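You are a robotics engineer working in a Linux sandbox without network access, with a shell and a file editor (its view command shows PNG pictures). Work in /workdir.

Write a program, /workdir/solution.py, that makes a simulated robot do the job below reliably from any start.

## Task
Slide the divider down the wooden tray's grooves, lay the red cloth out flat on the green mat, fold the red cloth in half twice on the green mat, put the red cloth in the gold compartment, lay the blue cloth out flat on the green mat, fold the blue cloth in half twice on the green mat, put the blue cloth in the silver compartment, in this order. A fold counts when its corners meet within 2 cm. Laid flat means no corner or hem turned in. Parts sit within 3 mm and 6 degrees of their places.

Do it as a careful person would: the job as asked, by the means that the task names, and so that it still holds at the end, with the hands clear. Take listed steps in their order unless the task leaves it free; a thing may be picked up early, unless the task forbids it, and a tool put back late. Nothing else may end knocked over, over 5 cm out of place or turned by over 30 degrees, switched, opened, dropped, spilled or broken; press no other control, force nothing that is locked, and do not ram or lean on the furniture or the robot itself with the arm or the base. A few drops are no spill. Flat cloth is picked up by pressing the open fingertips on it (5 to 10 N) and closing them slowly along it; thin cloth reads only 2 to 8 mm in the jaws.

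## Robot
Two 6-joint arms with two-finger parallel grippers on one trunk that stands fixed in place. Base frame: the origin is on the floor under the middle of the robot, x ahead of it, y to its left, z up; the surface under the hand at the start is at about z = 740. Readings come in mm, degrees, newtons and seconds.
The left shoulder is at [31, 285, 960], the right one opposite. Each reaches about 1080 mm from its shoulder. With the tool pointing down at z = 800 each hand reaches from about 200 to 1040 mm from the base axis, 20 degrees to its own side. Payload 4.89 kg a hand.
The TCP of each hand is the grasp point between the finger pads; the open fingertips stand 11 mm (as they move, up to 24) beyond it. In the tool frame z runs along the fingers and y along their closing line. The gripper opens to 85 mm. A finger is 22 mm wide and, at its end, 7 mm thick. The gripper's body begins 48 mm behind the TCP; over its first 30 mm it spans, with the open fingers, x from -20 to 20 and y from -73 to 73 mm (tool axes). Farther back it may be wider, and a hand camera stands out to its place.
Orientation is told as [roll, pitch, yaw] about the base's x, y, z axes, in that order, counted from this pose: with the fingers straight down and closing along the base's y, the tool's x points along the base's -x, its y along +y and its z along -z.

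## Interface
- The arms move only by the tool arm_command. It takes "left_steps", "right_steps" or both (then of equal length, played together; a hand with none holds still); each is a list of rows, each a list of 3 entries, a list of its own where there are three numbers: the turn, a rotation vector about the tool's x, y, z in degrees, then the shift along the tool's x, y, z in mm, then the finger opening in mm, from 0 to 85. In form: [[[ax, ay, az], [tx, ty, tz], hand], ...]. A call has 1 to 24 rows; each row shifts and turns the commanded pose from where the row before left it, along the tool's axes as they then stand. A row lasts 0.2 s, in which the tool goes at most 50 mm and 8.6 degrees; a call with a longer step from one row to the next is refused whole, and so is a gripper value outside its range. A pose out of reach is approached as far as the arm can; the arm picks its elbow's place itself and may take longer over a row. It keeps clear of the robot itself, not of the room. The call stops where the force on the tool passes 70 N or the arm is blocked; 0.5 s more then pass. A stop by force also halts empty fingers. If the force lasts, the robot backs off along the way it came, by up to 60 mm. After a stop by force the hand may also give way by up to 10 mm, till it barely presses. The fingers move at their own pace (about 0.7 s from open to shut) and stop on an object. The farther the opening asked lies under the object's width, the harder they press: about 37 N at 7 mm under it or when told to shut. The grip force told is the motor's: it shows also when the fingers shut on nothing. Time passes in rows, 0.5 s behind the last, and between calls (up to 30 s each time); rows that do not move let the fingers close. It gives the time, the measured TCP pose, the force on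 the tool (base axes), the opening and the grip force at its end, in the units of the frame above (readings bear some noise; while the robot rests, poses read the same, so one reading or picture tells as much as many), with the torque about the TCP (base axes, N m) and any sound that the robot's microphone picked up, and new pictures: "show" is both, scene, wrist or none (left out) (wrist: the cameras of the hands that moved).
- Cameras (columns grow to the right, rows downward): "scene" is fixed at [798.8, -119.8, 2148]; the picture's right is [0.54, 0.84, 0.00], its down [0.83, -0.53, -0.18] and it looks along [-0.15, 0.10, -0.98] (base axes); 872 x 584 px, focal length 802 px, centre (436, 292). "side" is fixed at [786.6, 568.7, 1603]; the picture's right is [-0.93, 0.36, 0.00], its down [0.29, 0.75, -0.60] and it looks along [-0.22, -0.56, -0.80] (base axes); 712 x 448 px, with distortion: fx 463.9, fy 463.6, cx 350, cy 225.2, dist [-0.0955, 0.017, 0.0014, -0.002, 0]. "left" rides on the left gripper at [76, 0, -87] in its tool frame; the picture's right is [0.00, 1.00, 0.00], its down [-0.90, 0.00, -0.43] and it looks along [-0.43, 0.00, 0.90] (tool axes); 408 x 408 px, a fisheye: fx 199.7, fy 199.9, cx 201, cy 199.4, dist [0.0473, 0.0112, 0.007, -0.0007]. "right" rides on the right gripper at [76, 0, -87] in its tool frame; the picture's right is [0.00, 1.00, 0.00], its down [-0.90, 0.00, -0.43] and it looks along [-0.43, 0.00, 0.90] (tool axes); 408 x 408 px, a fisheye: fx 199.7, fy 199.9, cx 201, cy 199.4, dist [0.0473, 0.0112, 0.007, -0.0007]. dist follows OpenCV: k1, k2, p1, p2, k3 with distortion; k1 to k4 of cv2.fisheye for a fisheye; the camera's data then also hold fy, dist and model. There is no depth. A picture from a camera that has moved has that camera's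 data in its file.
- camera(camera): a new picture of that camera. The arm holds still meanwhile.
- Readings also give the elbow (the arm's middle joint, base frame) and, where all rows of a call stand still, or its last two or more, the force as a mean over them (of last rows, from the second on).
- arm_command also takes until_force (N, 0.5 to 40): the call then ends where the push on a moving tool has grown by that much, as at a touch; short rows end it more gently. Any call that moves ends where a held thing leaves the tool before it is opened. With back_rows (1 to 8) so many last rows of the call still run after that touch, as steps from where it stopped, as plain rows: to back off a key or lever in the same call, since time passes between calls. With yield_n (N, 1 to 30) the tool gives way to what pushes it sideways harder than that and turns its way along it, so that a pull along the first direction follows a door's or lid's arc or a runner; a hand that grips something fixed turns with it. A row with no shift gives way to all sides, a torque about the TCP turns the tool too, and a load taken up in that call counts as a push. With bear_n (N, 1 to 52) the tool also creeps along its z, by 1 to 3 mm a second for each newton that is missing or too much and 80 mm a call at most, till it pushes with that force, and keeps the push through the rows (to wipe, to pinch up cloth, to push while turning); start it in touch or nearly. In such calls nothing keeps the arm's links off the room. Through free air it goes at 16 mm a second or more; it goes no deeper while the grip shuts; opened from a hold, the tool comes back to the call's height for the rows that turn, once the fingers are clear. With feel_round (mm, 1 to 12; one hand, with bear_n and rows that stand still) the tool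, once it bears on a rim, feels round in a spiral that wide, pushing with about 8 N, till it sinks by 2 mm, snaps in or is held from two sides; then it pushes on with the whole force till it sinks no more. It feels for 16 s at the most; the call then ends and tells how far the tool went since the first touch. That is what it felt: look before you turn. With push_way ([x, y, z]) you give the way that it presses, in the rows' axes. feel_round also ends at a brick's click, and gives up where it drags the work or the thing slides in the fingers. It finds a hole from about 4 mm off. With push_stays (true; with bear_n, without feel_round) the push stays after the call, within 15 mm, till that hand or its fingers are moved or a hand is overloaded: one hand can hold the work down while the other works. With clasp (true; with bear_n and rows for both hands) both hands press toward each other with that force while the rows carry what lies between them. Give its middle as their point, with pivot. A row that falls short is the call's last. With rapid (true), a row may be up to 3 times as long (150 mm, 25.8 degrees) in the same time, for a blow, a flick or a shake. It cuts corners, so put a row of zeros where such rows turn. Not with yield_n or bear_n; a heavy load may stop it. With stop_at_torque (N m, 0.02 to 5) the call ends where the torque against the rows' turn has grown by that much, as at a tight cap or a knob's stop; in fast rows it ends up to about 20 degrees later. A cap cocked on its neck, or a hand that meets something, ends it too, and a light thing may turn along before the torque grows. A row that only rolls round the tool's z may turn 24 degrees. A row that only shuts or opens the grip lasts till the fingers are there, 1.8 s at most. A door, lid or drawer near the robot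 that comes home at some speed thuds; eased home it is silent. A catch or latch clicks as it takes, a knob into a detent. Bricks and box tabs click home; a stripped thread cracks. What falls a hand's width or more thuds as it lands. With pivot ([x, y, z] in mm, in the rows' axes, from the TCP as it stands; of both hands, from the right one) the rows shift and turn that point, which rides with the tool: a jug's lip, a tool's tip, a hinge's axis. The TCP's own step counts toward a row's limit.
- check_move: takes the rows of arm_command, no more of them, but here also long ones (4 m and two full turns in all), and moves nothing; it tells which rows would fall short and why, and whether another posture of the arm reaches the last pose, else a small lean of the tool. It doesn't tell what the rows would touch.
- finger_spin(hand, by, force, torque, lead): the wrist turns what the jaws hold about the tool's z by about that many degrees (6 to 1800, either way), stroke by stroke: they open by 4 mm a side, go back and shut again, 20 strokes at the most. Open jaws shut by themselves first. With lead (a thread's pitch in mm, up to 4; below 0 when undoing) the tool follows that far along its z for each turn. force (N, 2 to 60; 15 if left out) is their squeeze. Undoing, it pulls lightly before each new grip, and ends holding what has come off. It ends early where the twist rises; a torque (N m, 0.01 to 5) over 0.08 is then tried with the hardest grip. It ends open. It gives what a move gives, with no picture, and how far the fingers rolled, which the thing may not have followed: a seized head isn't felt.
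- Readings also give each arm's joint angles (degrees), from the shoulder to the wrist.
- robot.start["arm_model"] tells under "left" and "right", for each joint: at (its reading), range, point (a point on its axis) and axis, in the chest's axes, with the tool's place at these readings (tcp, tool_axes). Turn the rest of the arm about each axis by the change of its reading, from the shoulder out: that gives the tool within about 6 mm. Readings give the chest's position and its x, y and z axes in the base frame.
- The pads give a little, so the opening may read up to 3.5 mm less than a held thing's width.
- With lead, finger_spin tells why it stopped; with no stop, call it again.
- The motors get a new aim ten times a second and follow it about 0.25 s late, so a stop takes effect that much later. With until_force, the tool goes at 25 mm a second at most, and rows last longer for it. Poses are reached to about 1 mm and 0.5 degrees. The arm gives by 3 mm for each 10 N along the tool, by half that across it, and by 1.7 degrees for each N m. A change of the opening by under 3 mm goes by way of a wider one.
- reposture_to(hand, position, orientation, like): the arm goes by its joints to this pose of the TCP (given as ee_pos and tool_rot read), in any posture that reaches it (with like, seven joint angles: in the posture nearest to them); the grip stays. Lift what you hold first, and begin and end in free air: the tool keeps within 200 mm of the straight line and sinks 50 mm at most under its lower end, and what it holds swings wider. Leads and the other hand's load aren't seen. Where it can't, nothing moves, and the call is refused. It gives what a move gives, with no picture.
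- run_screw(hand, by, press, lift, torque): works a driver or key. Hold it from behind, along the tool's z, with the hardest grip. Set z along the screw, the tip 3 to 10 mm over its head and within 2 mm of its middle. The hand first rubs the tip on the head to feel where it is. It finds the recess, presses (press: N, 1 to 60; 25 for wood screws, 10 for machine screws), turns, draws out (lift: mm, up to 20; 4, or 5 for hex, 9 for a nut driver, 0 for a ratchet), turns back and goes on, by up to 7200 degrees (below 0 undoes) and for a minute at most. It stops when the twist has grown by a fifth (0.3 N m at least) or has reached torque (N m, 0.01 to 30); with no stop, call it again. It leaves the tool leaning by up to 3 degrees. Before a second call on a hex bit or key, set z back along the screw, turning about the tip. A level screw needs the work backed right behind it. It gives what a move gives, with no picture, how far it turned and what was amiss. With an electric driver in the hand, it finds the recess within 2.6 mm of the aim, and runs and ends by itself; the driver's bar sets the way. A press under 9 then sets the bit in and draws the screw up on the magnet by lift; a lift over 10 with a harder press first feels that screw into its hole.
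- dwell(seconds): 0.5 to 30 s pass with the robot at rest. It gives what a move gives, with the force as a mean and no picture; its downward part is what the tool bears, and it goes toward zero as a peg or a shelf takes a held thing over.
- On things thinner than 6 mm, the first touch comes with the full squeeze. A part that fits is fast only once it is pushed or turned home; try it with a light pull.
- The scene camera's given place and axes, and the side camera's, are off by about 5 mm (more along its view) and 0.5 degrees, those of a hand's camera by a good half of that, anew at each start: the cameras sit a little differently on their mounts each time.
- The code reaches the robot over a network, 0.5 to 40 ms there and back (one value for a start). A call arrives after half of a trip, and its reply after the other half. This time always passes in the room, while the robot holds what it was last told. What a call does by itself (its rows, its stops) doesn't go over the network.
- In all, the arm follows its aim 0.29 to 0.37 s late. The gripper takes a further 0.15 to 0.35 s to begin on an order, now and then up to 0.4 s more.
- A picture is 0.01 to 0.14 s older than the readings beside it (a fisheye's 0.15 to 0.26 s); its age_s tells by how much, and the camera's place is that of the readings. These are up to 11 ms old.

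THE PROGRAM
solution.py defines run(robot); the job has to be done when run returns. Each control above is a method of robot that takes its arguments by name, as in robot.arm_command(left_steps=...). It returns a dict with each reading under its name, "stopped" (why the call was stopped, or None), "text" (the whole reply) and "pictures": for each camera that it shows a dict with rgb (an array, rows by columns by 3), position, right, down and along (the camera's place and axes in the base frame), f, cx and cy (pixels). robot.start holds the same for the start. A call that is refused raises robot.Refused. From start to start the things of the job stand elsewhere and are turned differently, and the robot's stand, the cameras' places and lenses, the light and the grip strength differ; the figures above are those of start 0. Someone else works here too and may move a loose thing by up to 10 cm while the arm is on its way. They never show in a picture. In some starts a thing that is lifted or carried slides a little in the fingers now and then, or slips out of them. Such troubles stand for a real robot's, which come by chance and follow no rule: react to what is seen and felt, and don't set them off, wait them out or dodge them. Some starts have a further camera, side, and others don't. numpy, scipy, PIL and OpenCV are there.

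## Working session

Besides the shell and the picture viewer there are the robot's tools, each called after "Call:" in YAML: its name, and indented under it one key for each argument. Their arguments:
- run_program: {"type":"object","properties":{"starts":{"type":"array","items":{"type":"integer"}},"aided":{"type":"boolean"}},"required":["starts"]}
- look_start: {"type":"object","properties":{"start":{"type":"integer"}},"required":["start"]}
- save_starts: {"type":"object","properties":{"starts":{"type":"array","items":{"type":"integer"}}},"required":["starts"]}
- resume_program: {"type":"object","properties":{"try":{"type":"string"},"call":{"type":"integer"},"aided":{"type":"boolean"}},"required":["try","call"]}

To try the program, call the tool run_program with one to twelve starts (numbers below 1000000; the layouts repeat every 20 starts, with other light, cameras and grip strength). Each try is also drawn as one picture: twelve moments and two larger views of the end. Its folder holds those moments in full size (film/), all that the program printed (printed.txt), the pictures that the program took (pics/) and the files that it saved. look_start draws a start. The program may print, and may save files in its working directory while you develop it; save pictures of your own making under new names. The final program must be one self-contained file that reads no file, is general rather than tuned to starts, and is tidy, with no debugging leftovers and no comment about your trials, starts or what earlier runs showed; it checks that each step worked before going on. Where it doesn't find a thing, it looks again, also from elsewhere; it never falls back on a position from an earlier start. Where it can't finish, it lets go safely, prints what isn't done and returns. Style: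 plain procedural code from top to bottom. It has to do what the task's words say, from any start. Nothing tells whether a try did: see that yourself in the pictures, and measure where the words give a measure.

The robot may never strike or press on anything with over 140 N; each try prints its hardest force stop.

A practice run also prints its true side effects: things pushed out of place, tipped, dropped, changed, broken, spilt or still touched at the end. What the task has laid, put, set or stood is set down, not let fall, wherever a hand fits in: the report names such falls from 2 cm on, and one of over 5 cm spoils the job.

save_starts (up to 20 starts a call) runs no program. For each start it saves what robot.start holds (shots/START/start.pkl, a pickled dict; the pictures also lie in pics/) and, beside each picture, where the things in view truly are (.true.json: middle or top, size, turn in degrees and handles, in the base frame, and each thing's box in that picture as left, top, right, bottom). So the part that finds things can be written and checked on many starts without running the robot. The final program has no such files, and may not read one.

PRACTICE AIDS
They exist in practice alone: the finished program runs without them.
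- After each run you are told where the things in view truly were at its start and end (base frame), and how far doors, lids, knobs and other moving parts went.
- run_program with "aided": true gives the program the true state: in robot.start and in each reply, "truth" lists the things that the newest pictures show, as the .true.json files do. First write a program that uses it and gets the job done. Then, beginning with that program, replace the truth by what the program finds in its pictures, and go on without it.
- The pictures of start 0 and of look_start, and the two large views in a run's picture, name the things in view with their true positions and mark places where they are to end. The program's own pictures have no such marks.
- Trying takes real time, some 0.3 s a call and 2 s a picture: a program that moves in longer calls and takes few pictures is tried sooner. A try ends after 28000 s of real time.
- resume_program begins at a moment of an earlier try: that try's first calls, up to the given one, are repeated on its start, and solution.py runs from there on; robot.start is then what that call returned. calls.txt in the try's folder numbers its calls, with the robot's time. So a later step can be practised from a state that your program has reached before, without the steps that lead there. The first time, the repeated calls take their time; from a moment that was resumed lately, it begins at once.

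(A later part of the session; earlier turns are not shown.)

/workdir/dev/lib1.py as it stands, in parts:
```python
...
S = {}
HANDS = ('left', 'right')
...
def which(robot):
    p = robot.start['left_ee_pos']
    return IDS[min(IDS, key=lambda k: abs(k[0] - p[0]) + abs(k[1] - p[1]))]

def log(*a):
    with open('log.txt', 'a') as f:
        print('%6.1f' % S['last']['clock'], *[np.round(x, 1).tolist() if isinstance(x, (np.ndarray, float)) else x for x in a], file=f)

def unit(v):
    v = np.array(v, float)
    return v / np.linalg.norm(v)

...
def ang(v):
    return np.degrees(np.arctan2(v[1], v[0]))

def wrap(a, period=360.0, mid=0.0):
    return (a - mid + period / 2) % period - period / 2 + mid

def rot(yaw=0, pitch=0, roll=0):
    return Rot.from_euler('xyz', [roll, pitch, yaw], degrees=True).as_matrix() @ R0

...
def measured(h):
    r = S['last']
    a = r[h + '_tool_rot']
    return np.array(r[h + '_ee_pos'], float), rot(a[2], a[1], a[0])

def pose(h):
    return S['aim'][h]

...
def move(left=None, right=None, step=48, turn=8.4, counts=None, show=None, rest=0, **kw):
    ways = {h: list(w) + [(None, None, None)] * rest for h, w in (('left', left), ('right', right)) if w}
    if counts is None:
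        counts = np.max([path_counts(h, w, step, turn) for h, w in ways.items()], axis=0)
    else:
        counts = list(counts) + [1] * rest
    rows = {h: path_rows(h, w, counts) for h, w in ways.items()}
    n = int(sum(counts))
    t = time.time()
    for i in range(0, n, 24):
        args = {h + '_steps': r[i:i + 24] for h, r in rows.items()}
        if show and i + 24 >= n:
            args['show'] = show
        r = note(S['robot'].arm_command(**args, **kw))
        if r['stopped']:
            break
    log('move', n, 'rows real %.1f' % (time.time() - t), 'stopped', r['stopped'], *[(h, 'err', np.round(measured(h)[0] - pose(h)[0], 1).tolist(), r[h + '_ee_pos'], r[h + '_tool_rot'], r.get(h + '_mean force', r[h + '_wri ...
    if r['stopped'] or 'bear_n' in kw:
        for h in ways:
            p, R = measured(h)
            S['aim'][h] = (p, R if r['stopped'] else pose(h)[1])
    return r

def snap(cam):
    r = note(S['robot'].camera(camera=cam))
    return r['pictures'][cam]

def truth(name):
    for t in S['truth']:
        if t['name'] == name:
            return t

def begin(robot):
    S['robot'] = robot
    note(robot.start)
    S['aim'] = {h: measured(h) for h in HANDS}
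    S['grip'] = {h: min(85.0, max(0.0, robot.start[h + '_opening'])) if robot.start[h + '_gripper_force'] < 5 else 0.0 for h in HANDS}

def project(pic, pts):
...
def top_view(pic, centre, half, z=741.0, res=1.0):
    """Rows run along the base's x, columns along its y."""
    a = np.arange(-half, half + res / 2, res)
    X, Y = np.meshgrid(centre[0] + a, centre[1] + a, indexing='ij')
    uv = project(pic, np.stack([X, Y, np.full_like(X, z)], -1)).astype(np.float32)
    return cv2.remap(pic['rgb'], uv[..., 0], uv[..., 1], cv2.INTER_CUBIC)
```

Call:
run_program:
  starts: [0,2,4]
  aided: true

```text
start 0: the program ran to its end; ended at 41 s after 14 calls; force stops 0; side effects: none; picture: runs/004_start0/film.png
truly, at the start (base frame, mm): dark divider middle [853.0, 51.0, 767.0], turned -119.0 degrees; red cloth middle [553.0, -291.0, 758.0]; green mat top [614.0, 15.0, 741.0], turned -90.0 degrees; gold compartment top [527.0, 330.0, 745.0], turned -90.0 degrees; blue cloth middle [728.0, -291.0, 757.0]; silver compartment top [701.0, 330.0, 745.0], turned -90.0 degrees; wooden cloth tray middle [614.0, 330.0, 760.0], turned -90.0 degrees; scrap tray middle [649.0, -510.0, 751.0], turned -90.0 degrees; knurled filter nut middle [639.0, -660.0, 847.0], turned -90.0 degrees; filter cover middle [639.0, -660.0, 802.0], turned -90.0 degrees; clogged cartridge middle [534.0, -560.0, 763.0], turned -90.0 degrees; purple case middle [589.0, 495.0, 753.0], turned -97.0 degrees; white case middle [679.0, 490.0, 753.0], turned -85.0 degrees; filter leaflet middle [948.0, -660.0, 873.0], turned -90.0 degrees; slotted block middle [853.0, 51.0, 747.0], turned -119.0 degrees
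truly, at the end (base frame, mm): dark divider middle [853.0, 51.0, 767.0], turned -119.0 degrees; red cloth middle [553.0, -291.0, 758.0]; green mat top [614.0, 15.0, 741.0], turned -90.0 degrees; gold compartment top [527.0, 330.0, 745.0], turned -90.0 degrees; blue cloth middle [728.0, -291.0, 757.0]; silver compartment top [701.0, 330.0, 745.0], turned -90.0 degrees; slotted block middle [853.0, 51.0, 747.0], turned -119.0 degrees; purple case middle [589.0, 495.0, 753.0], turned -97.0 degrees; wooden cloth tray middle [614.0, 330.0, 760.0], turned -90.0 degrees; white case middle [679.0, 490.0, 753.0], turned -85.0 degrees; mailer right side middle [582.0, 580.0, 741.0], turned to 0.0 degrees (shut 90.0, open 0.0); mailer right front ear middle [506.0, 580.0, 741.0], turned to 0.0 degrees (shut 90.0, open 0.0); mailer right back ear middle [657.0, 580.0, 741.0], turned to 0.0 degrees (shut 90.0, open 0.0); mailer right lid wing middle [730.0, 590.0, 741.0], turned to 0.0 degrees (shut 90.0, open 0.0); mailer middle [582.0, 695.0, 741.0], turned -90.0 degrees; mailer front wall middle [507.0, 695.0, 741.0], turned to -0.0 degrees (shut 90.0, open 0.0)
truly, parts that move: mailer right side turns from 90 (shut) to 0 (open) degrees: 0 at the start, 0 to 0 on the way, 0 at the end; mailer right back ear turns from 90 (shut) to 0 (open) degrees: 0 at the start, 0 to 0 on the way, 0 at the end; mailer right front ear turns from 90 (shut) to 0 (open) degrees: 0 at the start, 0 to 0 on the way, 0 at the end; mailer right lid wing turns from 90 (shut) to 0 (open) degrees: 0 at the start, 0 to 0 on the way, 0 at the end; mailer front wall turns from 90 (shut) to 0 (open) degrees: -0 at the start, -0 to -0 on the way, -0 at the end

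start 2: the program ran to its end; ended at 40 s after 14 calls; force stops 0; side effects: none; picture: runs/004_start2/film.png
truly, at the start (base frame, mm): dark divider middle [830.0, 71.0, 767.0], turned -85.0 degrees; red cloth middle [553.0, -291.0, 758.0]; green mat top [614.0, 15.0, 741.0], turned -90.0 degrees; gold compartment top [527.0, 330.0, 745.0], turned -90.0 degrees; blue cloth middle [728.0, -291.0, 757.0]; silver compartment top [701.0, 330.0, 745.0], turned -90.0 degrees; wooden cloth tray middle [614.0, 330.0, 760.0], turned -90.0 degrees; scrap tray middle [649.0, -510.0, 751.0], turned -90.0 degrees; clogged cartridge middle [534.0, -560.0, 763.0], turned -90.0 degrees; knurled filter nut middle [639.0, -660.0, 847.0], turned -90.0 degrees; filter cover middle [639.0, -660.0, 802.0], turned -90.0 degrees; purple case middle [589.0, 495.0, 753.0], turned -97.0 degrees
truly, at the end (base frame, mm): dark divider middle [830.0, 71.0, 767.0], turned -85.0 degrees; red cloth middle [553.0, -291.0, 758.0]; green mat top [614.0, 15.0, 741.0], turned -90.0 degrees; gold compartment top [527.0, 330.0, 745.0], turned -90.0 degrees; blue cloth middle [728.0, -291.0, 757.0]; silver compartment top [701.0, 330.0, 745.0], turned -90.0 degrees; slotted block middle [830.0, 71.0, 747.0], turned -85.0 degrees; purple case middle [589.0, 495.0, 753.0], turned -97.0 degrees; white case middle [679.0, 490.0, 753.0], turned -85.0 degrees; wooden cloth tray middle [614.0, 330.0, 760.0], turned -90.0 degrees; mailer right side middle [582.0, 580.0, 741.0], turned to 0.0 degrees (shut 90.0, open 0.0); mailer right back ear middle [657.0, 580.0, 741.0], turned to 0.0 degrees (shut 90.0, open 0.0); mailer right front ear middle [506.0, 580.0, 741.0], turned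 to 0.0 degrees (shut 90.0, open 0.0); mailer right lid wing middle [730.0, 590.0, 741.0], turned to 0.0 degrees (shut 90.0, open 0.0); mailer middle [582.0, 695.0, 741.0], turned -90.0 degrees; mailer back wall middle [658.0, 695.0, 741.0], turned to -0.0 degrees (shut 90.0, open 0.0)
truly, parts that move: mailer right side turns from 90 (shut) to 0 (open) degrees: 0 at the start, 0 to 0 on the way, 0 at the end; mailer right back ear turns from 90 (shut) to 0 (open) degrees: 0 at the start, 0 to 0 on the way, 0 at the end; mailer right front ear turns from 90 (shut) to 0 (open) degrees: 0 at the start, 0 to 0 on the way, 0 at the end; mailer right lid wing turns from 90 (shut) to 0 (open) degrees: 0 at the start, 0 to 0 on the way, 0 at the end; mailer back wall turns from 90 (shut) to 0 (open) degrees: -0 at the start, -0 to -0 on the way, -0 at the end

start 4: the program ran to its end; ended at 40 s after 14 calls; force stops 0; side effects: none; picture: runs/004_start4/film.png
truly, at the start (base frame, mm): dark divider middle [835.0, 177.0, 767.0], turned -103.0 degrees; red cloth middle [553.0, -291.0, 758.0]; green mat top [614.0, 15.0, 741.0], turned -90.0 degrees; gold compartment top [527.0, 330.0, 745.0], turned -90.0 degrees; blue cloth middle [728.0, -291.0, 757.0]; silver compartment top [701.0, 330.0, 745.0], turned -90.0 degrees; wooden cloth tray middle [614.0, 330.0, 760.0], turned -90.0 degrees; scrap tray middle [649.0, -510.0, 751.0], turned -90.0 degrees; slotted block middle [835.0, 177.0, 747.0], turned -103.0 degrees; clogged cartridge middle [534.0, -560.0, 763.0], turned -90.0 degrees; knurled filter nut middle [639.0, -660.0, 847.0], turned -90.0 degrees; filter cover middle [639.0, -660.0, 802.0], turned -90.0 degrees; white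 case middle [679.0, 490.0, 753.0], turned -85.0 degrees; purple case middle [589.0, 495.0, 753.0], turned -97.0 degrees; mailer right back ear middle [657.0, 580.0, 741.0], turned to 0.0 degrees (shut 90.0, open 0.0); mailer right lid wing middle [730.0, 590.0, 741.0], turned to 0.0 degrees (shut 90.0, open 0.0)
truly, at the end (base frame, mm): dark divider middle [835.0, 177.0, 767.0], turned -103.0 degrees; red cloth middle [553.0, -291.0, 758.0]; green mat top [614.0, 15.0, 741.0], turned -90.0 degrees; gold compartment top [527.0, 330.0, 745.0], turned -90.0 degrees; blue cloth middle [728.0, -291.0, 757.0]; silver compartment top [701.0, 330.0, 745.0], turned -90.0 degrees; purple case middle [589.0, 495.0, 753.0], turned -97.0 degrees; slotted block middle [835.0, 177.0, 747.0], turned -103.0 degrees; white case middle [679.0, 490.0, 753.0], turned -85.0 degrees; wooden cloth tray middle [614.0, 330.0, 760.0], turned -90.0 degrees; mailer right side middle [582.0, 580.0, 741.0], turned to 0.0 degrees (shut 90.0, open 0.0); mailer right back ear middle [657.0, 580.0, 741.0], turned to 0.0 degrees (shut 90.0, open 0.0); mailer right front ear middle [506.0, 580.0, 741.0], turned to 0.0 degrees (shut 90.0, open 0.0); mailer right lid wing middle [730.0, 590.0, 741.0], turned to 0.0 degrees (shut 90.0, open 0.0); mailer middle [582.0, 695.0, 741.0], turned -90.0 degrees; mailer back wall middle [658.0, 695.0, 741.0], turned to -0.0 degrees (shut 90.0, open 0.0)
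truly, parts that move: mailer right back ear turns from 90 (shut) to 0 (open) degrees: 0 at the start, 0 to 0 on the way, 0 at the end; mailer right lid wing turns from 90 (shut) to 0 (open) degrees: 0 at the start, 0 to 0 on the way, 0 at the end; mailer right side turns from 90 (shut) to 0 (open) degrees: 0 at the start, 0 to 0 on the way, 0 at the end; mailer right front ear turns from 90 (shut) to 0 (open) degrees: 0 at the start, 0 to 0 on the way, 0 at the end; mailer back wall turns from 90 (shut) to 0 (open) degrees: -0 at the start, -0 to -0 on the way, -0 at the end; mailer front wall turns from 90 (shut) to 0 (open) degrees: -0 at the start, -0 to -0 on the way, -0 at the end
```

```bash
cd /workdir/runs; ls 004_start0; cut -c1-330 004_start0/log.txt | head -16; cd ..; python3 - <<'E'
import pickle,cv2,numpy as np
ims=[]
for s,keys in ((2,['D0','D1','T0']),(4,['T0','T1','T2'])):
    D=pickle.load(open(f'runs/004_start{s}/D.pkl','rb'))
    ims.append(np.hstack([cv2.resize(D[k]['rgb'][:,:,::-1],None,fx=1.4,fy=1.4,interpolation=cv2.INTER_CUBIC) for k in keys]))
cv2.imwrite('pics/a.png',np.vstack(ims))
E
```

```text
D.pkl
calls.txt
film
film.png
log.txt
pics
printed.txt
solution.py
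   2.2 move 7 rows real 3.1 stopped None ('left', 'err', [-0.4, 0.5, 0.7], [689.6, 15.5, 1000.7], [0.0, 0.0, 0.0], [0.48, -0.56, 0.26], 85.0, 0.0) ('right', 'err', [0.9, 0.7, -0.9], [600.9, -449.3, 999.1], [0.0, 0.0, 0.0], [-0.13, -0.31, -0.47], 85.5, 0.2)
   5.3 move 12 rows real 3.5 stopped None ('left', 'err', [0.1, 0.5, 0.1], [614.1, -59.5, 930.1], [-0.3, 0.0, -79.9], [-0.09, -0.18, 0.0], 85.0, 0.1) ('right', 'err', [0.8, 0.8, -0.9], [600.8, -449.2, 999.1], [0.0, 0.0, 0.0], [0.02, 0.0, 0.25], 85.5, 0.0)
  10.4 move 22 rows real 5.0 stopped None ('left', 'err', [-0.2, -0.1, -0.4], [613.8, 89.9, 929.6], [0.0, 0.0, 79.9], [0.0, -0.04, -0.03], 85.0, 0.0) ('right', 'err', [0.9, 0.9, -0.9], [600.9, -449.1, 999.1], [0.0, 0.0, 0.0], [-0.34, 0.13, -0.21], 85.5, 0.1)
  13.5 move 12 rows real 4.5 stopped None ('left', 'err', [0.2, 0.3, -0.3], [690.2, 15.3, 879.7], [0.2, 0.0, 0.2], [0.09, 0.01, -0.07], 85.0, 0.1) ('right', 'err', [0.8, 0.8, -0.9], [600.8, -449.2, 999.1], [0.0, 0.0, 0.0], [0.14, -0.23, 0.03], 85.5, 0.0)
  15.4 move 7 rows real 2.4 stopped None ('left', 'err', [-16.5, -1.8, 1.0], [896.5, 49.2, 861.0], [0.0, -0.3, -26.8], [0.1, -0.6, 0.7], 85.0, 0.1)
  18.7 move 13 rows real 4.2 stopped None ('left', 'err', [-18.4, -4.4, 0.7], [834.6, 106.6, 860.7], [-0.1, -0.1, 63.1], [0.07, 0.15, 0.06], 85.0, 0.0)
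  21.4 move 10 rows real 3.5 stopped None ('left', 'err', [-28.4, -13.9, -0.5], [585.6, 386.1, 859.5], [-0.3, 0.1, 91.8], [-0.87, 0.74, 0.07], 85.0, 0.0)
  22.9 move 4 rows real 2.5 stopped None ('left', 'err', [-30.2, -13.6, -0.9], [583.8, 426.4, 829.1], [-0.3, 0.1, 91.8], [0.18, 0.37, -0.24], 85.0, 0.0)
  26.2 move 13 rows real 4.0 stopped None ('left', 'err', [-25.6, -10.5, 0.2], [664.4, 319.5, 900.2], [0.2, -0.2, 2.2], [0.16, -0.39, 0.25], 85.0, 0.0)
  26.2 {'stopped': None, 'text': 'every row is in reach', 'every row is in reach': '', 'truth': [{'name': 'dark divider', 'centre': [853.0, 51.0, 767.0], 'size': [163.0, 5.0, 46.0], 'yaw': -119.0, 'tilt': 0, 'foot_top_z': [744.0, 790.0]}, {'name': 'red cloth', 'centre': [553.0, -291.0, 758.0], 'corners': [[482.0, -280.0, 743.0],
  29.4 move 12 rows real 4.1 stopped None ('left', 'err', [-30.3, -13.2, -0.7], [569.7, 436.8, 999.3], [0.2, -0.2, 2.2], [-0.38, 0.14, -0.02], 85.0, 0.0) ('right', 'err', [-0.1, 0.5, 0.2], [689.9, 15.5, 1000.2], [0.0, 0.0, 0.0], [0.36, 0.73, 0.27], 85.5, 0.1)
  32.6 move 12 rows real 4.6 stopped None ('left', 'err', [-30.1, -13.6, -0.7], [569.9, 436.4, 999.3], [0.2, -0.2, 2.2], [-0.18, 0.14, -0.16], 85.0, 0.1) ('right', 'err', [0.3, 0.0, 0.1], [614.3, -60.0, 930.1], [0.0, 0.0, -79.8], [0.25, -0.1, -0.23], 85.5, 0.1)
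  37.7 move 22 rows real 6.6 stopped None ('left', 'err', [-30.1, -13.6, -0.7], [569.9, 436.4, 999.3], [0.2, -0.2, 2.2], [-0.03, -0.02, 0.02], 85.0, 0.0) ('right', 'err', [0.0, -1.3, 0.9], [614.0, 88.7, 930.9], [-0.1, 0.1, 79.9], [0.08, 0.2, 0.06], 85.5, 0.2)
  40.8 move 12 rows real 5.0 stopped None ('left', 'err', [-30.1, -13.6, -0.7], [569.9, 436.4, 999.3], [0.2, -0.2, 2.2], [-0.08, -0.15, 0.08], 85.0, 0.1) ('right', 'err', [-0.1, 0.0, 0.2], [689.9, 15.0, 880.2], [-0.2, 0.1, 0.0], [0.08, -0.14, 0.06], 85.5, 0.0)
  40.8 clock: 40.8
left_ee_pos: [569.9, 436.4, 999.3]
```

View /workdir/pics/a.png

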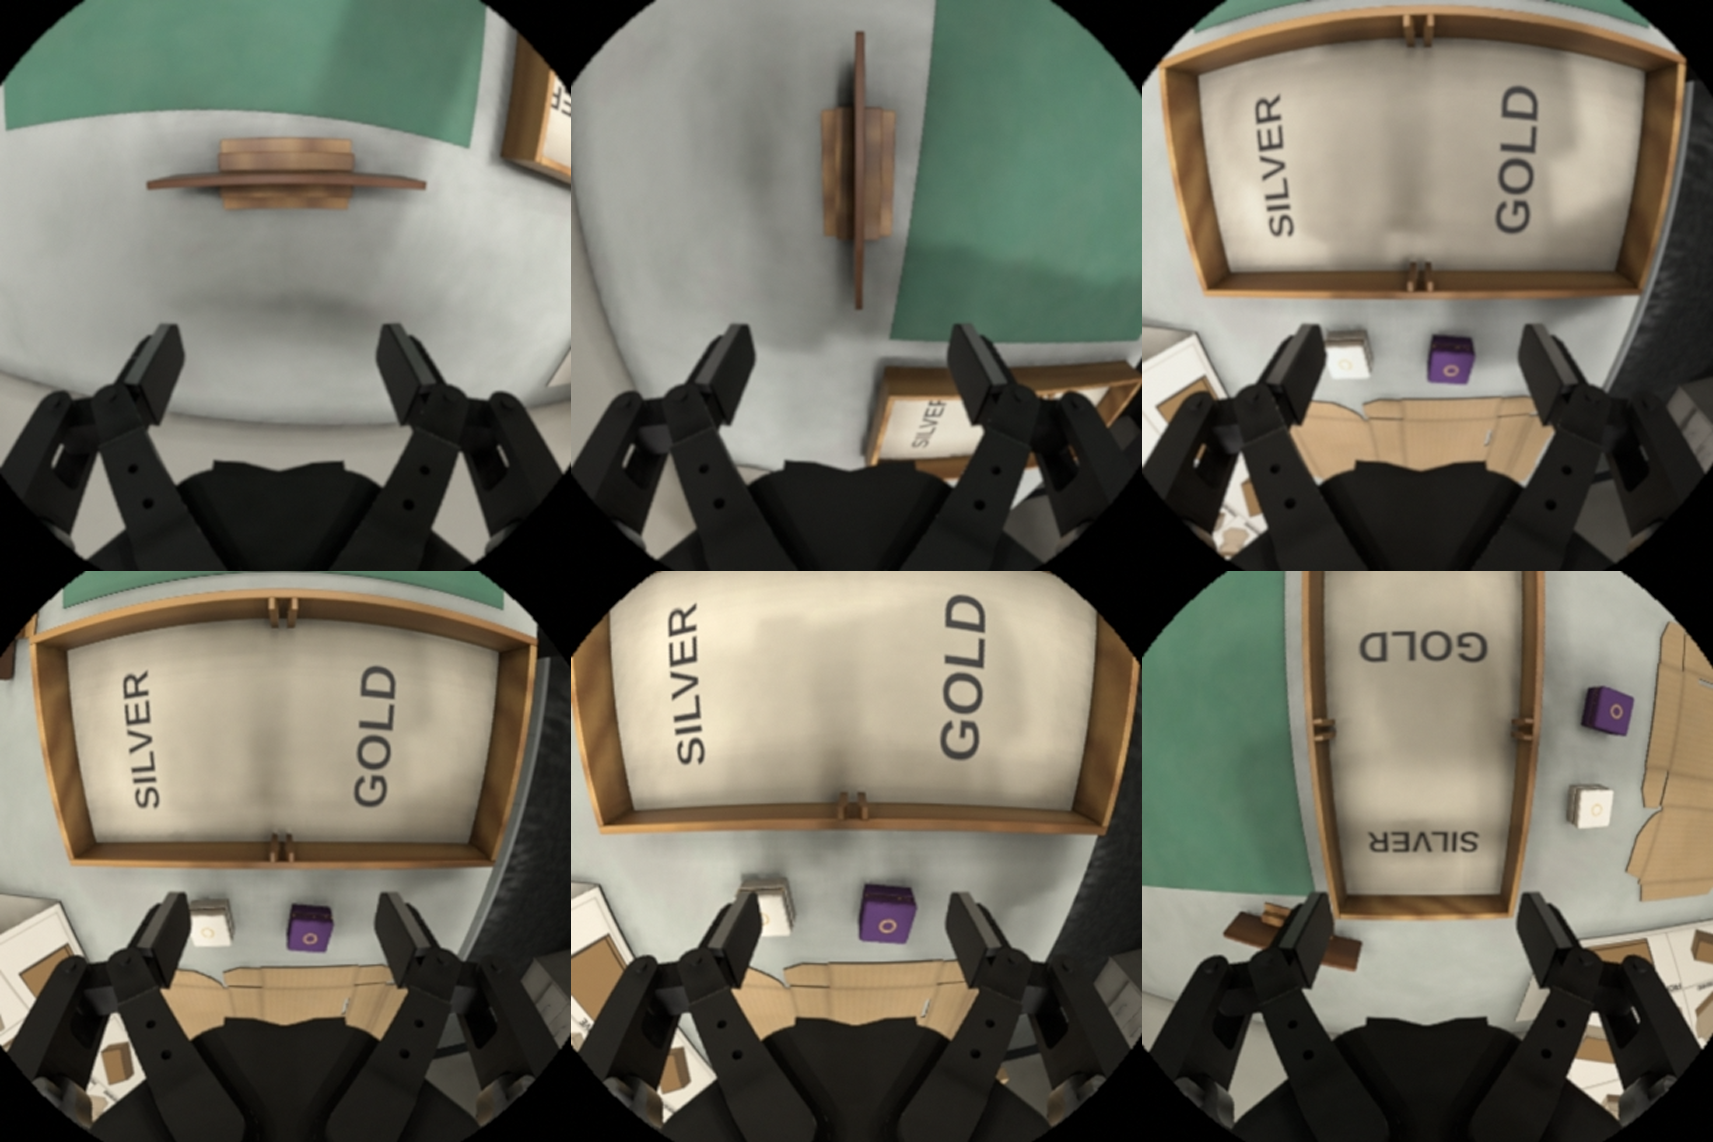

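```bash
cd /workdir/dev; cat > t1.py <<'E'
from lib1 import *
from scipy.optimize import least_squares
from scipy.ndimage import map_coordinates
def fixed(pic,c):
    R=pic['tcp'][1]
    Q=R@Rot.from_rotvec(np.radians(c[3:])).as_matrix()@R.T
    return dict(pic,position=pic['position']+R@c[:3],right=Q@pic['right'],down=Q@pic['down'],along=Q@pic['along'])
def rays(pic,uv):
    u=(uv[...,0]-pic['cx'])/pic['f'];v=(uv[...,1]-pic['cy'])/pic['fy']
    r=np.maximum(np.hypot(u,v),1e-9);t=r.copy();k=pic['dist']
    for _ in range(12): t=r/(1+k[0]*t**2+k[1]*t**4+k[2]*t**6+k[3]*t**8)
    s=np.sin(t)/r
    return (u*s)[...,None]*pic['right']+(v*s)[...,None]*pic['down']+np.cos(t)[...,None]*pic['along']
def hit(pic,uv,z):
    d=rays(pic,uv);return pic['position']+d*((z-pic['position'][2])/d[...,2])[...,None]
C=np.array([[439,-180],[789,-180],[789,210],[439,210.]])
for s in (0,2,4):
    D=pickle.load(open(f'../runs/004_start{s}/D.pkl','rb'))
    for H in 'LR':
        obs=[]
        for i in range(4):
            pic=D[H+str(i)]
            im=pic['rgb'].astype(float); g=(im[...,1]-im[...,0])/(im.sum(2)+30)
            for e in range(4):
                a,b=C[e],C[(e+1)%4];n=unit([b[1]-a[1],a[0]-b[0]])
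                for t in np.linspace(.05,.95,25):
                    o=np.arange(-14,14.1,.5)
                    P=np.c_[(a+t*(b-a))+o[:,None]*n,np.full(len(o),741.)]
                    uv=project(pic,P)
                    if uv.min()<3 or uv.max()>404: continue
                    v=map_coordinates(g,uv[:,::-1].T,order=1);br=map_coordinates(im.sum(2),uv[:,::-1].T,order=1)
                    if br.min()<130 or v[:6].mean()-v[-6:].mean()<.08 or abs(v[-6:].mean())>.04: continue
                    w=map_coordinates(im[...,0],uv[:,::-1].T,order=1)
                    gr=np.gradient(w);k=gr.argmax();sl=slice(max(k-5,0),k+6)
                    oo=(o[sl]*gr[sl].clip(0)**2).sum()/(gr[sl].clip(0)**2).sum()
                    obs.append((i,e,project(pic,np.r_[a+t*(b-a)+oo*n,741.]),oo))
        I=np.array([o[0] for o in obs]);E=np.array([o[1] for o in obs]);U=np.array([o[2] for o in obs])
        def res(x,free):
            out=[]
            for i in range(4):
                P=hit(fixed(D[H+str(i)],x[:6]),U[I==i],741.)[:,:2]
                e=E[I==i]
                if free:
                    th=x[10]/200;P=(P-[614,15])@np.array([[np.cos(th),np.sin(th)],[-np.sin(th),np.cos(th)]])+[614,15]
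                ed=np.array([-180,789,210,439.])+(x[6:10] if free else 0)
                out.append(np.where(e%2==0,P[:,1],P[:,0])-ed[e])
            return np.concatenate(out)
        r=least_squares(res,np.zeros(6),args=(False,),loss='soft_l1',f_scale=.5)
        r2=least_squares(res,np.zeros(11),args=(True,),loss='soft_l1',f_scale=.5)
        print(s,H,len(obs),'raw rms %.2f'%np.std([o[3] for o in obs]),'known',r.x.round(2),'%.2f'%np.median(abs(r.fun)),'\n      free',r2.x.round(2),'%.2f'%np.median(abs(r2.fun)))
    p=D['L0'];print(p['tcp'][1].T@(p['position']-p['tcp'][0]),p['tcp'][1].T@p['along'],p['f'],p['cx'],p['cy'])
E
python3 t1.py
```

```text
0 L 292 raw rms 0.98 known [ 1.8  -1.83 -5.67 -0.35 -0.11  0.01] 0.37 
      free [ 1.61 -1.21 -3.68 -0.22 -0.09  0.59  0.8  -1.29 -2.03  1.31  1.97] 0.18
0 R 290 raw rms 1.74 known [-1.31 -0.51 -1.36 -0.09 -0.22  0.1 ] 0.40 
      free [-0.21 -0.33  0.3  -0.11 -0.28  0.63  1.61 -2.09 -0.8   0.29  1.94] 0.19
[ 76.4  -0.4 -86. ] [-4.299e-01 -3.000e-04  9.028e-01] 199.7 201.0 199.4
2 L 291 raw rms 2.18 known [-3.88  1.56  3.68  0.09  0.03  0.1 ] 0.41 
      free [-3.05  1.73  4.73  0.11  0.    1.05  0.94 -1.58 -0.82 -0.1   3.36] 0.19
2 R 242 raw rms 1.10 known [ 1.27  2.15 -1.2   0.26 -0.29 -0.26] 0.46 
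      free [ 0.45  1.83 -0.16  0.07 -0.19 -0.07  2.03 -0.72  0.56  0.82  0.59] 0.18
[ 76.4  -0.1 -86.2] [-0.4289  0.001   0.9034] 199.7 201.0 199.4
4 L 289 raw rms 0.70 known [-0.72 -1.77 -2.31 -0.31  0.18 -0.08] 0.32 
      free [-1.01 -0.92 -1.46 -0.14  0.19  0.72 -0.12 -0.37 -1.34  0.76  2.73] 0.18
4 R 290 raw rms 1.83 known [-1.92 -0.72 -2.44 -0.23 -0.09 -0.07] 0.52 
      free [-1.220e+00  6.200e-01  1.000e-02  3.000e-02 -1.200e-01 -3.530e+00
  9.300e-01 -2.110e+00 -2.560e+00  1.050e+00 -1.221e+01] 0.16
[ 75.9   0.  -86.1] [-4.299e-01 -8.000e-04  9.028e-01] 199.7 201.0 199.4
```

```bash
cd /workdir/dev && python3 - <<'E'
s=open('lib1.py').read()
s=s.replace("""            S['aim'][h] = (p, R if r['stopped'] else pose(h)[1])
""","""            S['aim'][h] = (p, R if r['stopped'] else pose(h)[1])
    else:
        for h in ways:
            if np.linalg.norm(measured(h)[0] - pose(h)[0]) > (4 if rest else 10):
                log('RESYNC', h, r['text'].splitlines()[-1])
                S['aim'][h] = measured(h)
""")
open('lib1.py','w').write(s)
E
cat > cloth1.py <<'E'

L = 260.0
MAT = np.array([614.0, 15.0])
PARK = {'left': [520, 420, 1000], 'right': [520, -400, 1000]}
HOME = {'left': -90.0, 'right': 90.0}

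def perp(v):
    return np.array([-v[1], v[0]])

def at(xy, z):
    return np.array([xy[0], xy[1], z], float)

def colour_map(im, colour):
    im = cv2.GaussianBlur(im.astype(np.float32), (0, 0), 0.8)
    r, g, b = im[..., 0], im[..., 1], im[..., 2]
    s = r + g + b + 25
    if colour == 'red':
        return (r - np.maximum(g, b)) / s > 0.13
    return ((b - g) / s > 0.035) & ((b - r) / s > 0.11)

def outline(pic, colour, centre, half=280, z=743.0):
    im = top_view(pic, centre, half, z)
    m = cv2.morphologyEx(colour_map(im, colour).astype(np.uint8), cv2.MORPH_OPEN, np.ones((2, 2), np.uint8))
    cs = [c for c in cv2.findContours(m, cv2.RETR_EXTERNAL, cv2.CHAIN_APPROX_NONE)[0] if cv2.contourArea(c) > 3000]
    if not cs:
        return None, im
    c = min(cs, key=lambda c: np.linalg.norm(c[:, 0].mean(0) - half))
    p = c[:, 0, ::-1].astype(float) - half + np.asarray(centre)[:2]
    if area(p) < 0:
        p = p[::-1]
    from scipy.ndimage import gaussian_filter1d
    p = gaussian_filter1d(p, 1.2, axis=0, mode='wrap')
    q = np.vstack([p, p[:1]])
    s = np.r_[0, np.cumsum(np.linalg.norm(np.diff(q, axis=0), axis=1))]
    t = np.arange(0, s[-1], 1.0)
    return np.c_[np.interp(t, s, q[:, 0]), np.interp(t, s, q[:, 1])], im

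def area(p):
    return 0.5 * np.sum(p[:, 0] * np.roll(p[:, 1], -1) - p[:, 1] * np.roll(p[:, 0], -1))

def fit_line(p):
    m = p.mean(0)
    d = np.linalg.svd(p - m, full_matrices=False)[2][0]
    if d @ (p[-1] - p[0]) < 0:
        d = -d
    return m, d, np.abs((p - m) @ perp(d)).max()

def meet(a, b):
    t = np.linalg.solve(np.c_[a[1], -b[1]], b[0] - a[0])
    return a[0] + t[0] * a[1]

def find_corners(p):
    n = len(p)
    a, b = p - np.roll(p, 12, 0), np.roll(p, -12, 0) - p
    turn = np.degrees(np.arctan2(a[:, 0] * b[:, 1] - a[:, 1] * b[:, 0], (a * b).sum(1)))
    out = []
    for i in range(n):
        if turn[i] < 40 or turn[i] < turn[np.arange(i - 10, i + 11) % n].max():
            continue
        la, lb = fit_line(p[np.arange(i - 26, i - 3) % n]), fit_line(p[np.arange(i + 4, i + 27) % n])
        inner = 180 - wrap(ang(lb[1]) - ang(la[1]))
        tip = meet(la, lb) if 35 < inner < 145 else p[i]
        blunt = np.linalg.norm(tip - p[i])
        if blunt > 5:
            tip = p[i]
        runs = []
        for sgn in (-1, 1):
            k = 12
            while k < min(300, n // 2):
                seg = p[(i + sgn * np.arange(3, k + 4)) % n]
                if np.abs((seg - seg[0]) @ perp(unit(seg[-1] - seg[0]))).max() > 2.5 + 0.025 * k:
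                    break
                k += 4
            seg = p[(i + sgn * np.arange(3, k)) % n]
            d = unit(seg[-1] - seg[0])
            j = np.argmax((seg - seg[0]) @ d - 3 * np.abs((seg - seg[0]) @ perp(unit(seg[max(5, len(seg) - 25)] - seg[0]))))
            runs.append((i + sgn * (3 + j)) % n)
        out.append(dict(i=i, tip=tip, angle=inner, blunt=blunt, rough=la[2] + lb[2], into=unit(lb[1] - la[1]), ends=runs,
                        legs=[np.linalg.norm(p[j] - tip) for j in runs], dirs=[-la[1], lb[1]]))
    for c in out:
        c['cost'] = abs(c['angle'] - 90) / 12 + max(0, c['blunt'] - 2.0) / 1.5 + max(0, c['rough'] - 1.2) / 1.0 - min(min(c['legs']), 100) / 50
    return out

def look(h, xy, colour, z=935, other=True, tag=''):
    o = HANDS[h == 'left']
    w = {h: [([xy[0] + 70, xy[1], z], rot(0), 85)]}
    if other:
        w[o] = [(PARK[o], rot(HOME[o] / 2), 85)]
    r = move(**w, rest=2)
    pic = snap(h)
    p, im = outline(pic, colour, xy)
    cs = find_corners(p) if p is not None else []
    S['n'] = S.get('n', 0) + 1
    pickle.dump(dict(pic=pic, xy=xy, colour=colour, truth=truth(colour + ' cloth') if 'truth' in S else None), open('v%02d.pkl' % S['n'], 'wb'))
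    im = im[:, :, ::-1].copy()
    for c in cs:
        q = tuple(int(v) for v in (c['tip'] - xy + 280)[::-1])
        cv2.circle(im, q, 5, (0, 255, 255), 1)
        cv2.putText(im, '%.0f/%.1f' % (c['angle'], c['cost']), (q[0] - 20, q[1] - 8), 0, 0.4, (255, 255, 255), 1)
    cv2.putText(im, tag, (90, 30), 0, 0.6, (0, 255, 255), 1)
    cv2.imwrite('v%02d.png' % S['n'], im)
    log('LOOK', S['n'], tag, 'area', area(p) if p is not None else None, [(np.round(c['tip']).tolist(), round(c['angle']), round(c['cost'], 1), np.round(c['legs']).tolist()) for c in cs])
    if 'truth' in S and truth(colour + ' cloth'):
        log('TRUTH', truth(colour + ' cloth')['corners'], truth(colour + ' cloth')['top_z'])
    return p, cs

def pinch(spots, g, force=7, n=4):
    """spots: hand -> (xy, R)"""
    w = {}
    for h, (xy, R) in spots.items():
        tip = at(xy, 741)
        w[h] = [(tip - R[:, 2] * 24 + [0, 0, 70], R, g), (tip - R[:, 2] * 24 + [0, 0, 12], R, g), (tip - R[:, 2] * 24 + [0, 0, 3], R, g)]
    move(**w)
    gs = [g] + list(np.linspace(g, 0, n + 1)[1:]) + [0]
    return move(**{h: [(None, None, x) for x in gs] for h in spots}, bear_n=force)

def hang_one(h, c, side):
    xy = c['tip'] + c['into'] * 22
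    yaw = wrap(ang(c['into']) + 90 * S.get('across', 0), 180, HOME[h] / 3)
    o = HANDS[h == 'left']
    move(**{h: [(at(xy, 900), rot(yaw), 26)], o: [(PARK[o], rot(HOME[o] / 2), 85)]})
    pinch({h: (xy, rot(yaw))}, 26)
    d = unit([1, side])
    R = rot(wrap(ang(d) + 90 * S.get('across', 0), 180, yaw))
    start, end = MAT - d * 200, MAT + d * 175
    move(**{h: [(at(xy, 1000), None, 0), (at((xy + start) / 2, 1135), R, 0), (at(start, 1135), R, 0)]})
    move(**{h: [(at(start + d * 40, 1085), R, 0), (at(end - d * 30, 790), R, 0), (at(end, 770), R, 0)]}, step=40)
    move(**{h: [(None, None, 30), (None, None, 30), (at(end + d * 10, 860), R, 30)]})

def pair_spots(a, b, n, g, bite):
    if (a - b) @ [0, 1] < 0:
        a, b = b, a
    e = unit(a - b)
    gap = np.linalg.norm(a - b) - 28
    lean = np.clip((190 - gap) / 6, 0, 22)
    delta = ang(e) - 90
    spots = {}
    for h, p, s in (('left', a, 1), ('right', b, -1)):
        R = Rot.from_rotvec(np.radians(lean) * s * at(perp(e), 0)).as_matrix() @ rot(HOME[h] + delta)
        spots[h] = (p - s * e * 14 + n * (bite + g / 2), R)
    return spots, gap, delta

def approach(spots, g):
    move(**{h: [(at(xy, 900) - R[:, 2] * [130, 130, 0], R, g)] for h, (xy, R) in spots.items()})

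def lay_pair(a, b, n, full, g, bite):
    spots, gap, delta = pair_spots(a, b, n, g, bite)
    approach(spots, g)
    pinch(spots, g)
    mid = (spots['left'][0] + spots['right'][0]) / 2
    def both(stations):
        w = {h: [] for h in HANDS}
        for c, z, turn, span, grip in stations:
            Q = Rot.from_euler('z', turn, degrees=True).as_matrix()
            e = np.array([np.cos(np.radians(90 + delta + turn)), np.sin(np.radians(90 + delta + turn))])
            for h, s in (('left', 1), ('right', -1)):
                R = Q @ spots[h][1]
                w[h].append((at(c + s * e * span / 2, z) - R[:, 2] * 24, R, grip))
        return w
    top = 1015 if full else 1060
    x0 = np.array([400.0, MAT[1]])
    st = [(mid, 880, 0, gap, 0)] + [(mid + (x0 - mid) * f, 880 + (top - 880) * min(1, 1.5 * f), -delta * f, gap, 0) for f in (0.33, 0.67, 1)]
    move(**both(st), rest=1)
    move(**both([(x0, top, -delta, gap + 25, 0)]), until_force=2.5)
    span = np.linalg.norm(measured('left')[0] - measured('right')[0] + 24 * (measured('left')[1][:, 2] - measured('right')[1][:, 2])) - 4
    log('span', span, 'gap', gap)
    end = MAT + [L / 2 - bite - g, 0]
    move(**both([(x0, 975, -delta, span, 0), (x0 + [60, 0], 950, -delta, span, 0), (end - [40, 0], 765, -delta, span, 0), (end, 745, -delta, span, 0)]), step=35)
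    move(**both([(end, 745, -delta, span, g + 6), (end, 745, -delta, span, g + 6), (end + [5, 0], 840, -delta, span, g + 6)]))

def is_flat(p, cs):
    good = [c for c in cs if abs(c['angle'] - 90) < 20]
    return len(good) == 4 and area(p) > 0.93 * L * L

def flatten(colour, xy, g, bite):
    p, cs = look('right', xy, colour, z=880, tag='pile')
    hang_one('right', min(cs, key=lambda c: c['cost']), -1)
    for it in range(6):
        p, cs = look('right', MAT, colour, tag='it%d' % it)
        if is_flat(p, cs):
            return p, cs
        best = None
        for c in cs:
            if c['cost'] > 1.5:
                continue
            for k in (0, 1):
                q = p[c['ends'][k]]
                mate = min(cs, key=lambda e: np.linalg.norm(e['tip'] - q))
                near = np.linalg.norm(mate['tip'] - q) < 15
                full = near and mate['cost'] < 3 and 0.88 * L < c['legs'][k] < 1.05 * L
                if c['legs'][k] > 1.05 * L or c['legs'][k] < 95:
                    continue
                e = unit(q - c['tip'])
                q = mate['tip'] if full else q - e * 10
                score = c['legs'][k] / 50 - c['cost'] + 3 * full
                if best is None or score > best[0]:
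                    best = (score, c['tip'], q, perp(e) * (1 if k else -1), full)
        log('BEST', best)
        if best:
            lay_pair(*best[1:], g, bite)
        else:
            c = min(cs, key=lambda c: c['cost'])
            h = HANDS[c['tip'][1] < MAT[1]]
            hang_one(h, c, 1 if h == 'left' else -1)
    return None, None

def fold_one(cs, g, bite, tilt, height):
    tips = sorted([c['tip'] for c in cs if abs(c['angle'] - 90) < 20], key=lambda t: t[0])
    near, far = sorted(tips[:2], key=lambda t: -t[1]), sorted(tips[2:], key=lambda t: -t[1])
    n = unit(far[0] + far[1] - near[0] - near[1])
    spots, gap, delta = pair_spots(near[0], near[1], n, g, bite)
    approach(spots, g)
    pinch(spots, g)
    w = {}
    for h, a, b in zip(HANDS, near, far):
        xy, R = spots[h]
        end = xy + (b - a) - n * (2 * bite + 1.5 * g)
        w[h] = []
        for f, z in ((0.1, 0.35), (0.3, 0.85), (0.5, 1), (0.7, 0.8), (0.9, 0.3), (1, 0.06)):
            Q = Rot.from_rotvec(np.radians(tilt * f) * at(perp(n), 0)).as_matrix() @ R
            w[h].append((at(xy + (end - xy) * f, 744 + height * z) - Q[:, 2] * 24, Q, 0))
    move(**w, step=30, rest=1, show='wrist')
    move(**{h: [(None, None, 14), (None, None, 14), (None, None, 14), (pose(h)[0] - pose(h)[1][:, 2] * 30 + at(n * 15, 0), None, 14), (pose(h)[0] + at(n * 30, 100), None, 14)] for h in HANDS}, step=25)
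E
cat > e4.py <<'E'
def run(robot):
    begin(robot)
    k = which(robot)
    colour = 'red' if k % 2 == 0 else 'blue'
    g, bite, tilt, S['across'] = [(18, 7, 0, 0), (18, 7, 40, 1), (18, 3, 40, 1), (18, 3, 0, 0), (28, -2, 0, 0), (28, -2, 40, 1), (28, 7, 40, 1), (12, 5, 25, 0)][k]
    try:
        p, cs = flatten(colour, np.array(truth(colour + ' cloth')['centre'][:2]), g, bite)
        if p is not None:
            fold_one(cs, g, bite, tilt, 90)
            look('right', MAT, colour, tag='fold1')
    except Exception:
        import traceback
        log(traceback.format_exc())
E
cat > t2.py <<'E'
exec(open('lib1.py').read()+open('cloth1.py').read())
import glob
from PIL import Image
for s,col in ((0,'red'),(1,'blue'),(2,'red'),(3,'blue')):
    f=sorted(glob.glob(f'../runs/003_start{s}/pics/*_right.json'))[-1]
    pic=json.load(open(f));pic['rgb']=np.array(Image.open(f[:-4]+'png').convert('RGB'))
    p,im=outline(pic,col,MAT)
    t=time.time();cs=find_corners(p)
    print(area(p),time.time()-t,[(np.round(c['tip']).tolist(), round(c['angle']), round(c['cost'], 1), np.round(c['legs']).tolist()) for c in cs])
E
python3 t2.py; cat lib1.py cloth1.py e4.py > ../solution.py
```

```text
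30325.134899826837 0.00883173942565918 [([630.0, -185.0], 49, np.float64(10.3), [51.0, 14.0]), ([752.0, 4.0], 78, np.float64(0.2), [201.0, 45.0]), ([604.0, 113.0], 116, np.float64(1.8), [100.0, 41.0]), ([551.0, 99.0], 77, np.float64(6.0), [21.0, 10.0])]
31721.52980226984 0.018999576568603516 [([564.0, -182.0], 102, np.float64(-0.0), [172.0, 53.0]), ([625.0, -189.0], 105, np.float64(1.2), [61.0, 229.0]), ([716.0, 23.0], 121, np.float64(0.6), [231.0, 121.0]), ([656.0, 130.0], 86, np.float64(-1.5), [125.0, 96.0])]
40071.943273309276 0.010111331939697266 [([630.0, -183.0], 86, np.float64(-0.4), [59.0, 182.0]), ([597.0, 169.0], 91, np.float64(-1.2), [133.0, 123.0])]
37337.860642943444 0.021088838577270508 [([581.0, -203.0], 94, np.float64(-0.9), [247.0, 61.0]), ([643.0, -201.0], 109, np.float64(1.0), [62.0, 30.0]), ([736.0, 6.0], 122, np.float64(0.6), [177.0, 124.0]), ([665.0, 110.0], 85, np.float64(-1.3), [129.0, 106.0]), ([556.0, 45.0], 98, np.float64(0.1), [28.0, 247.0])]
```

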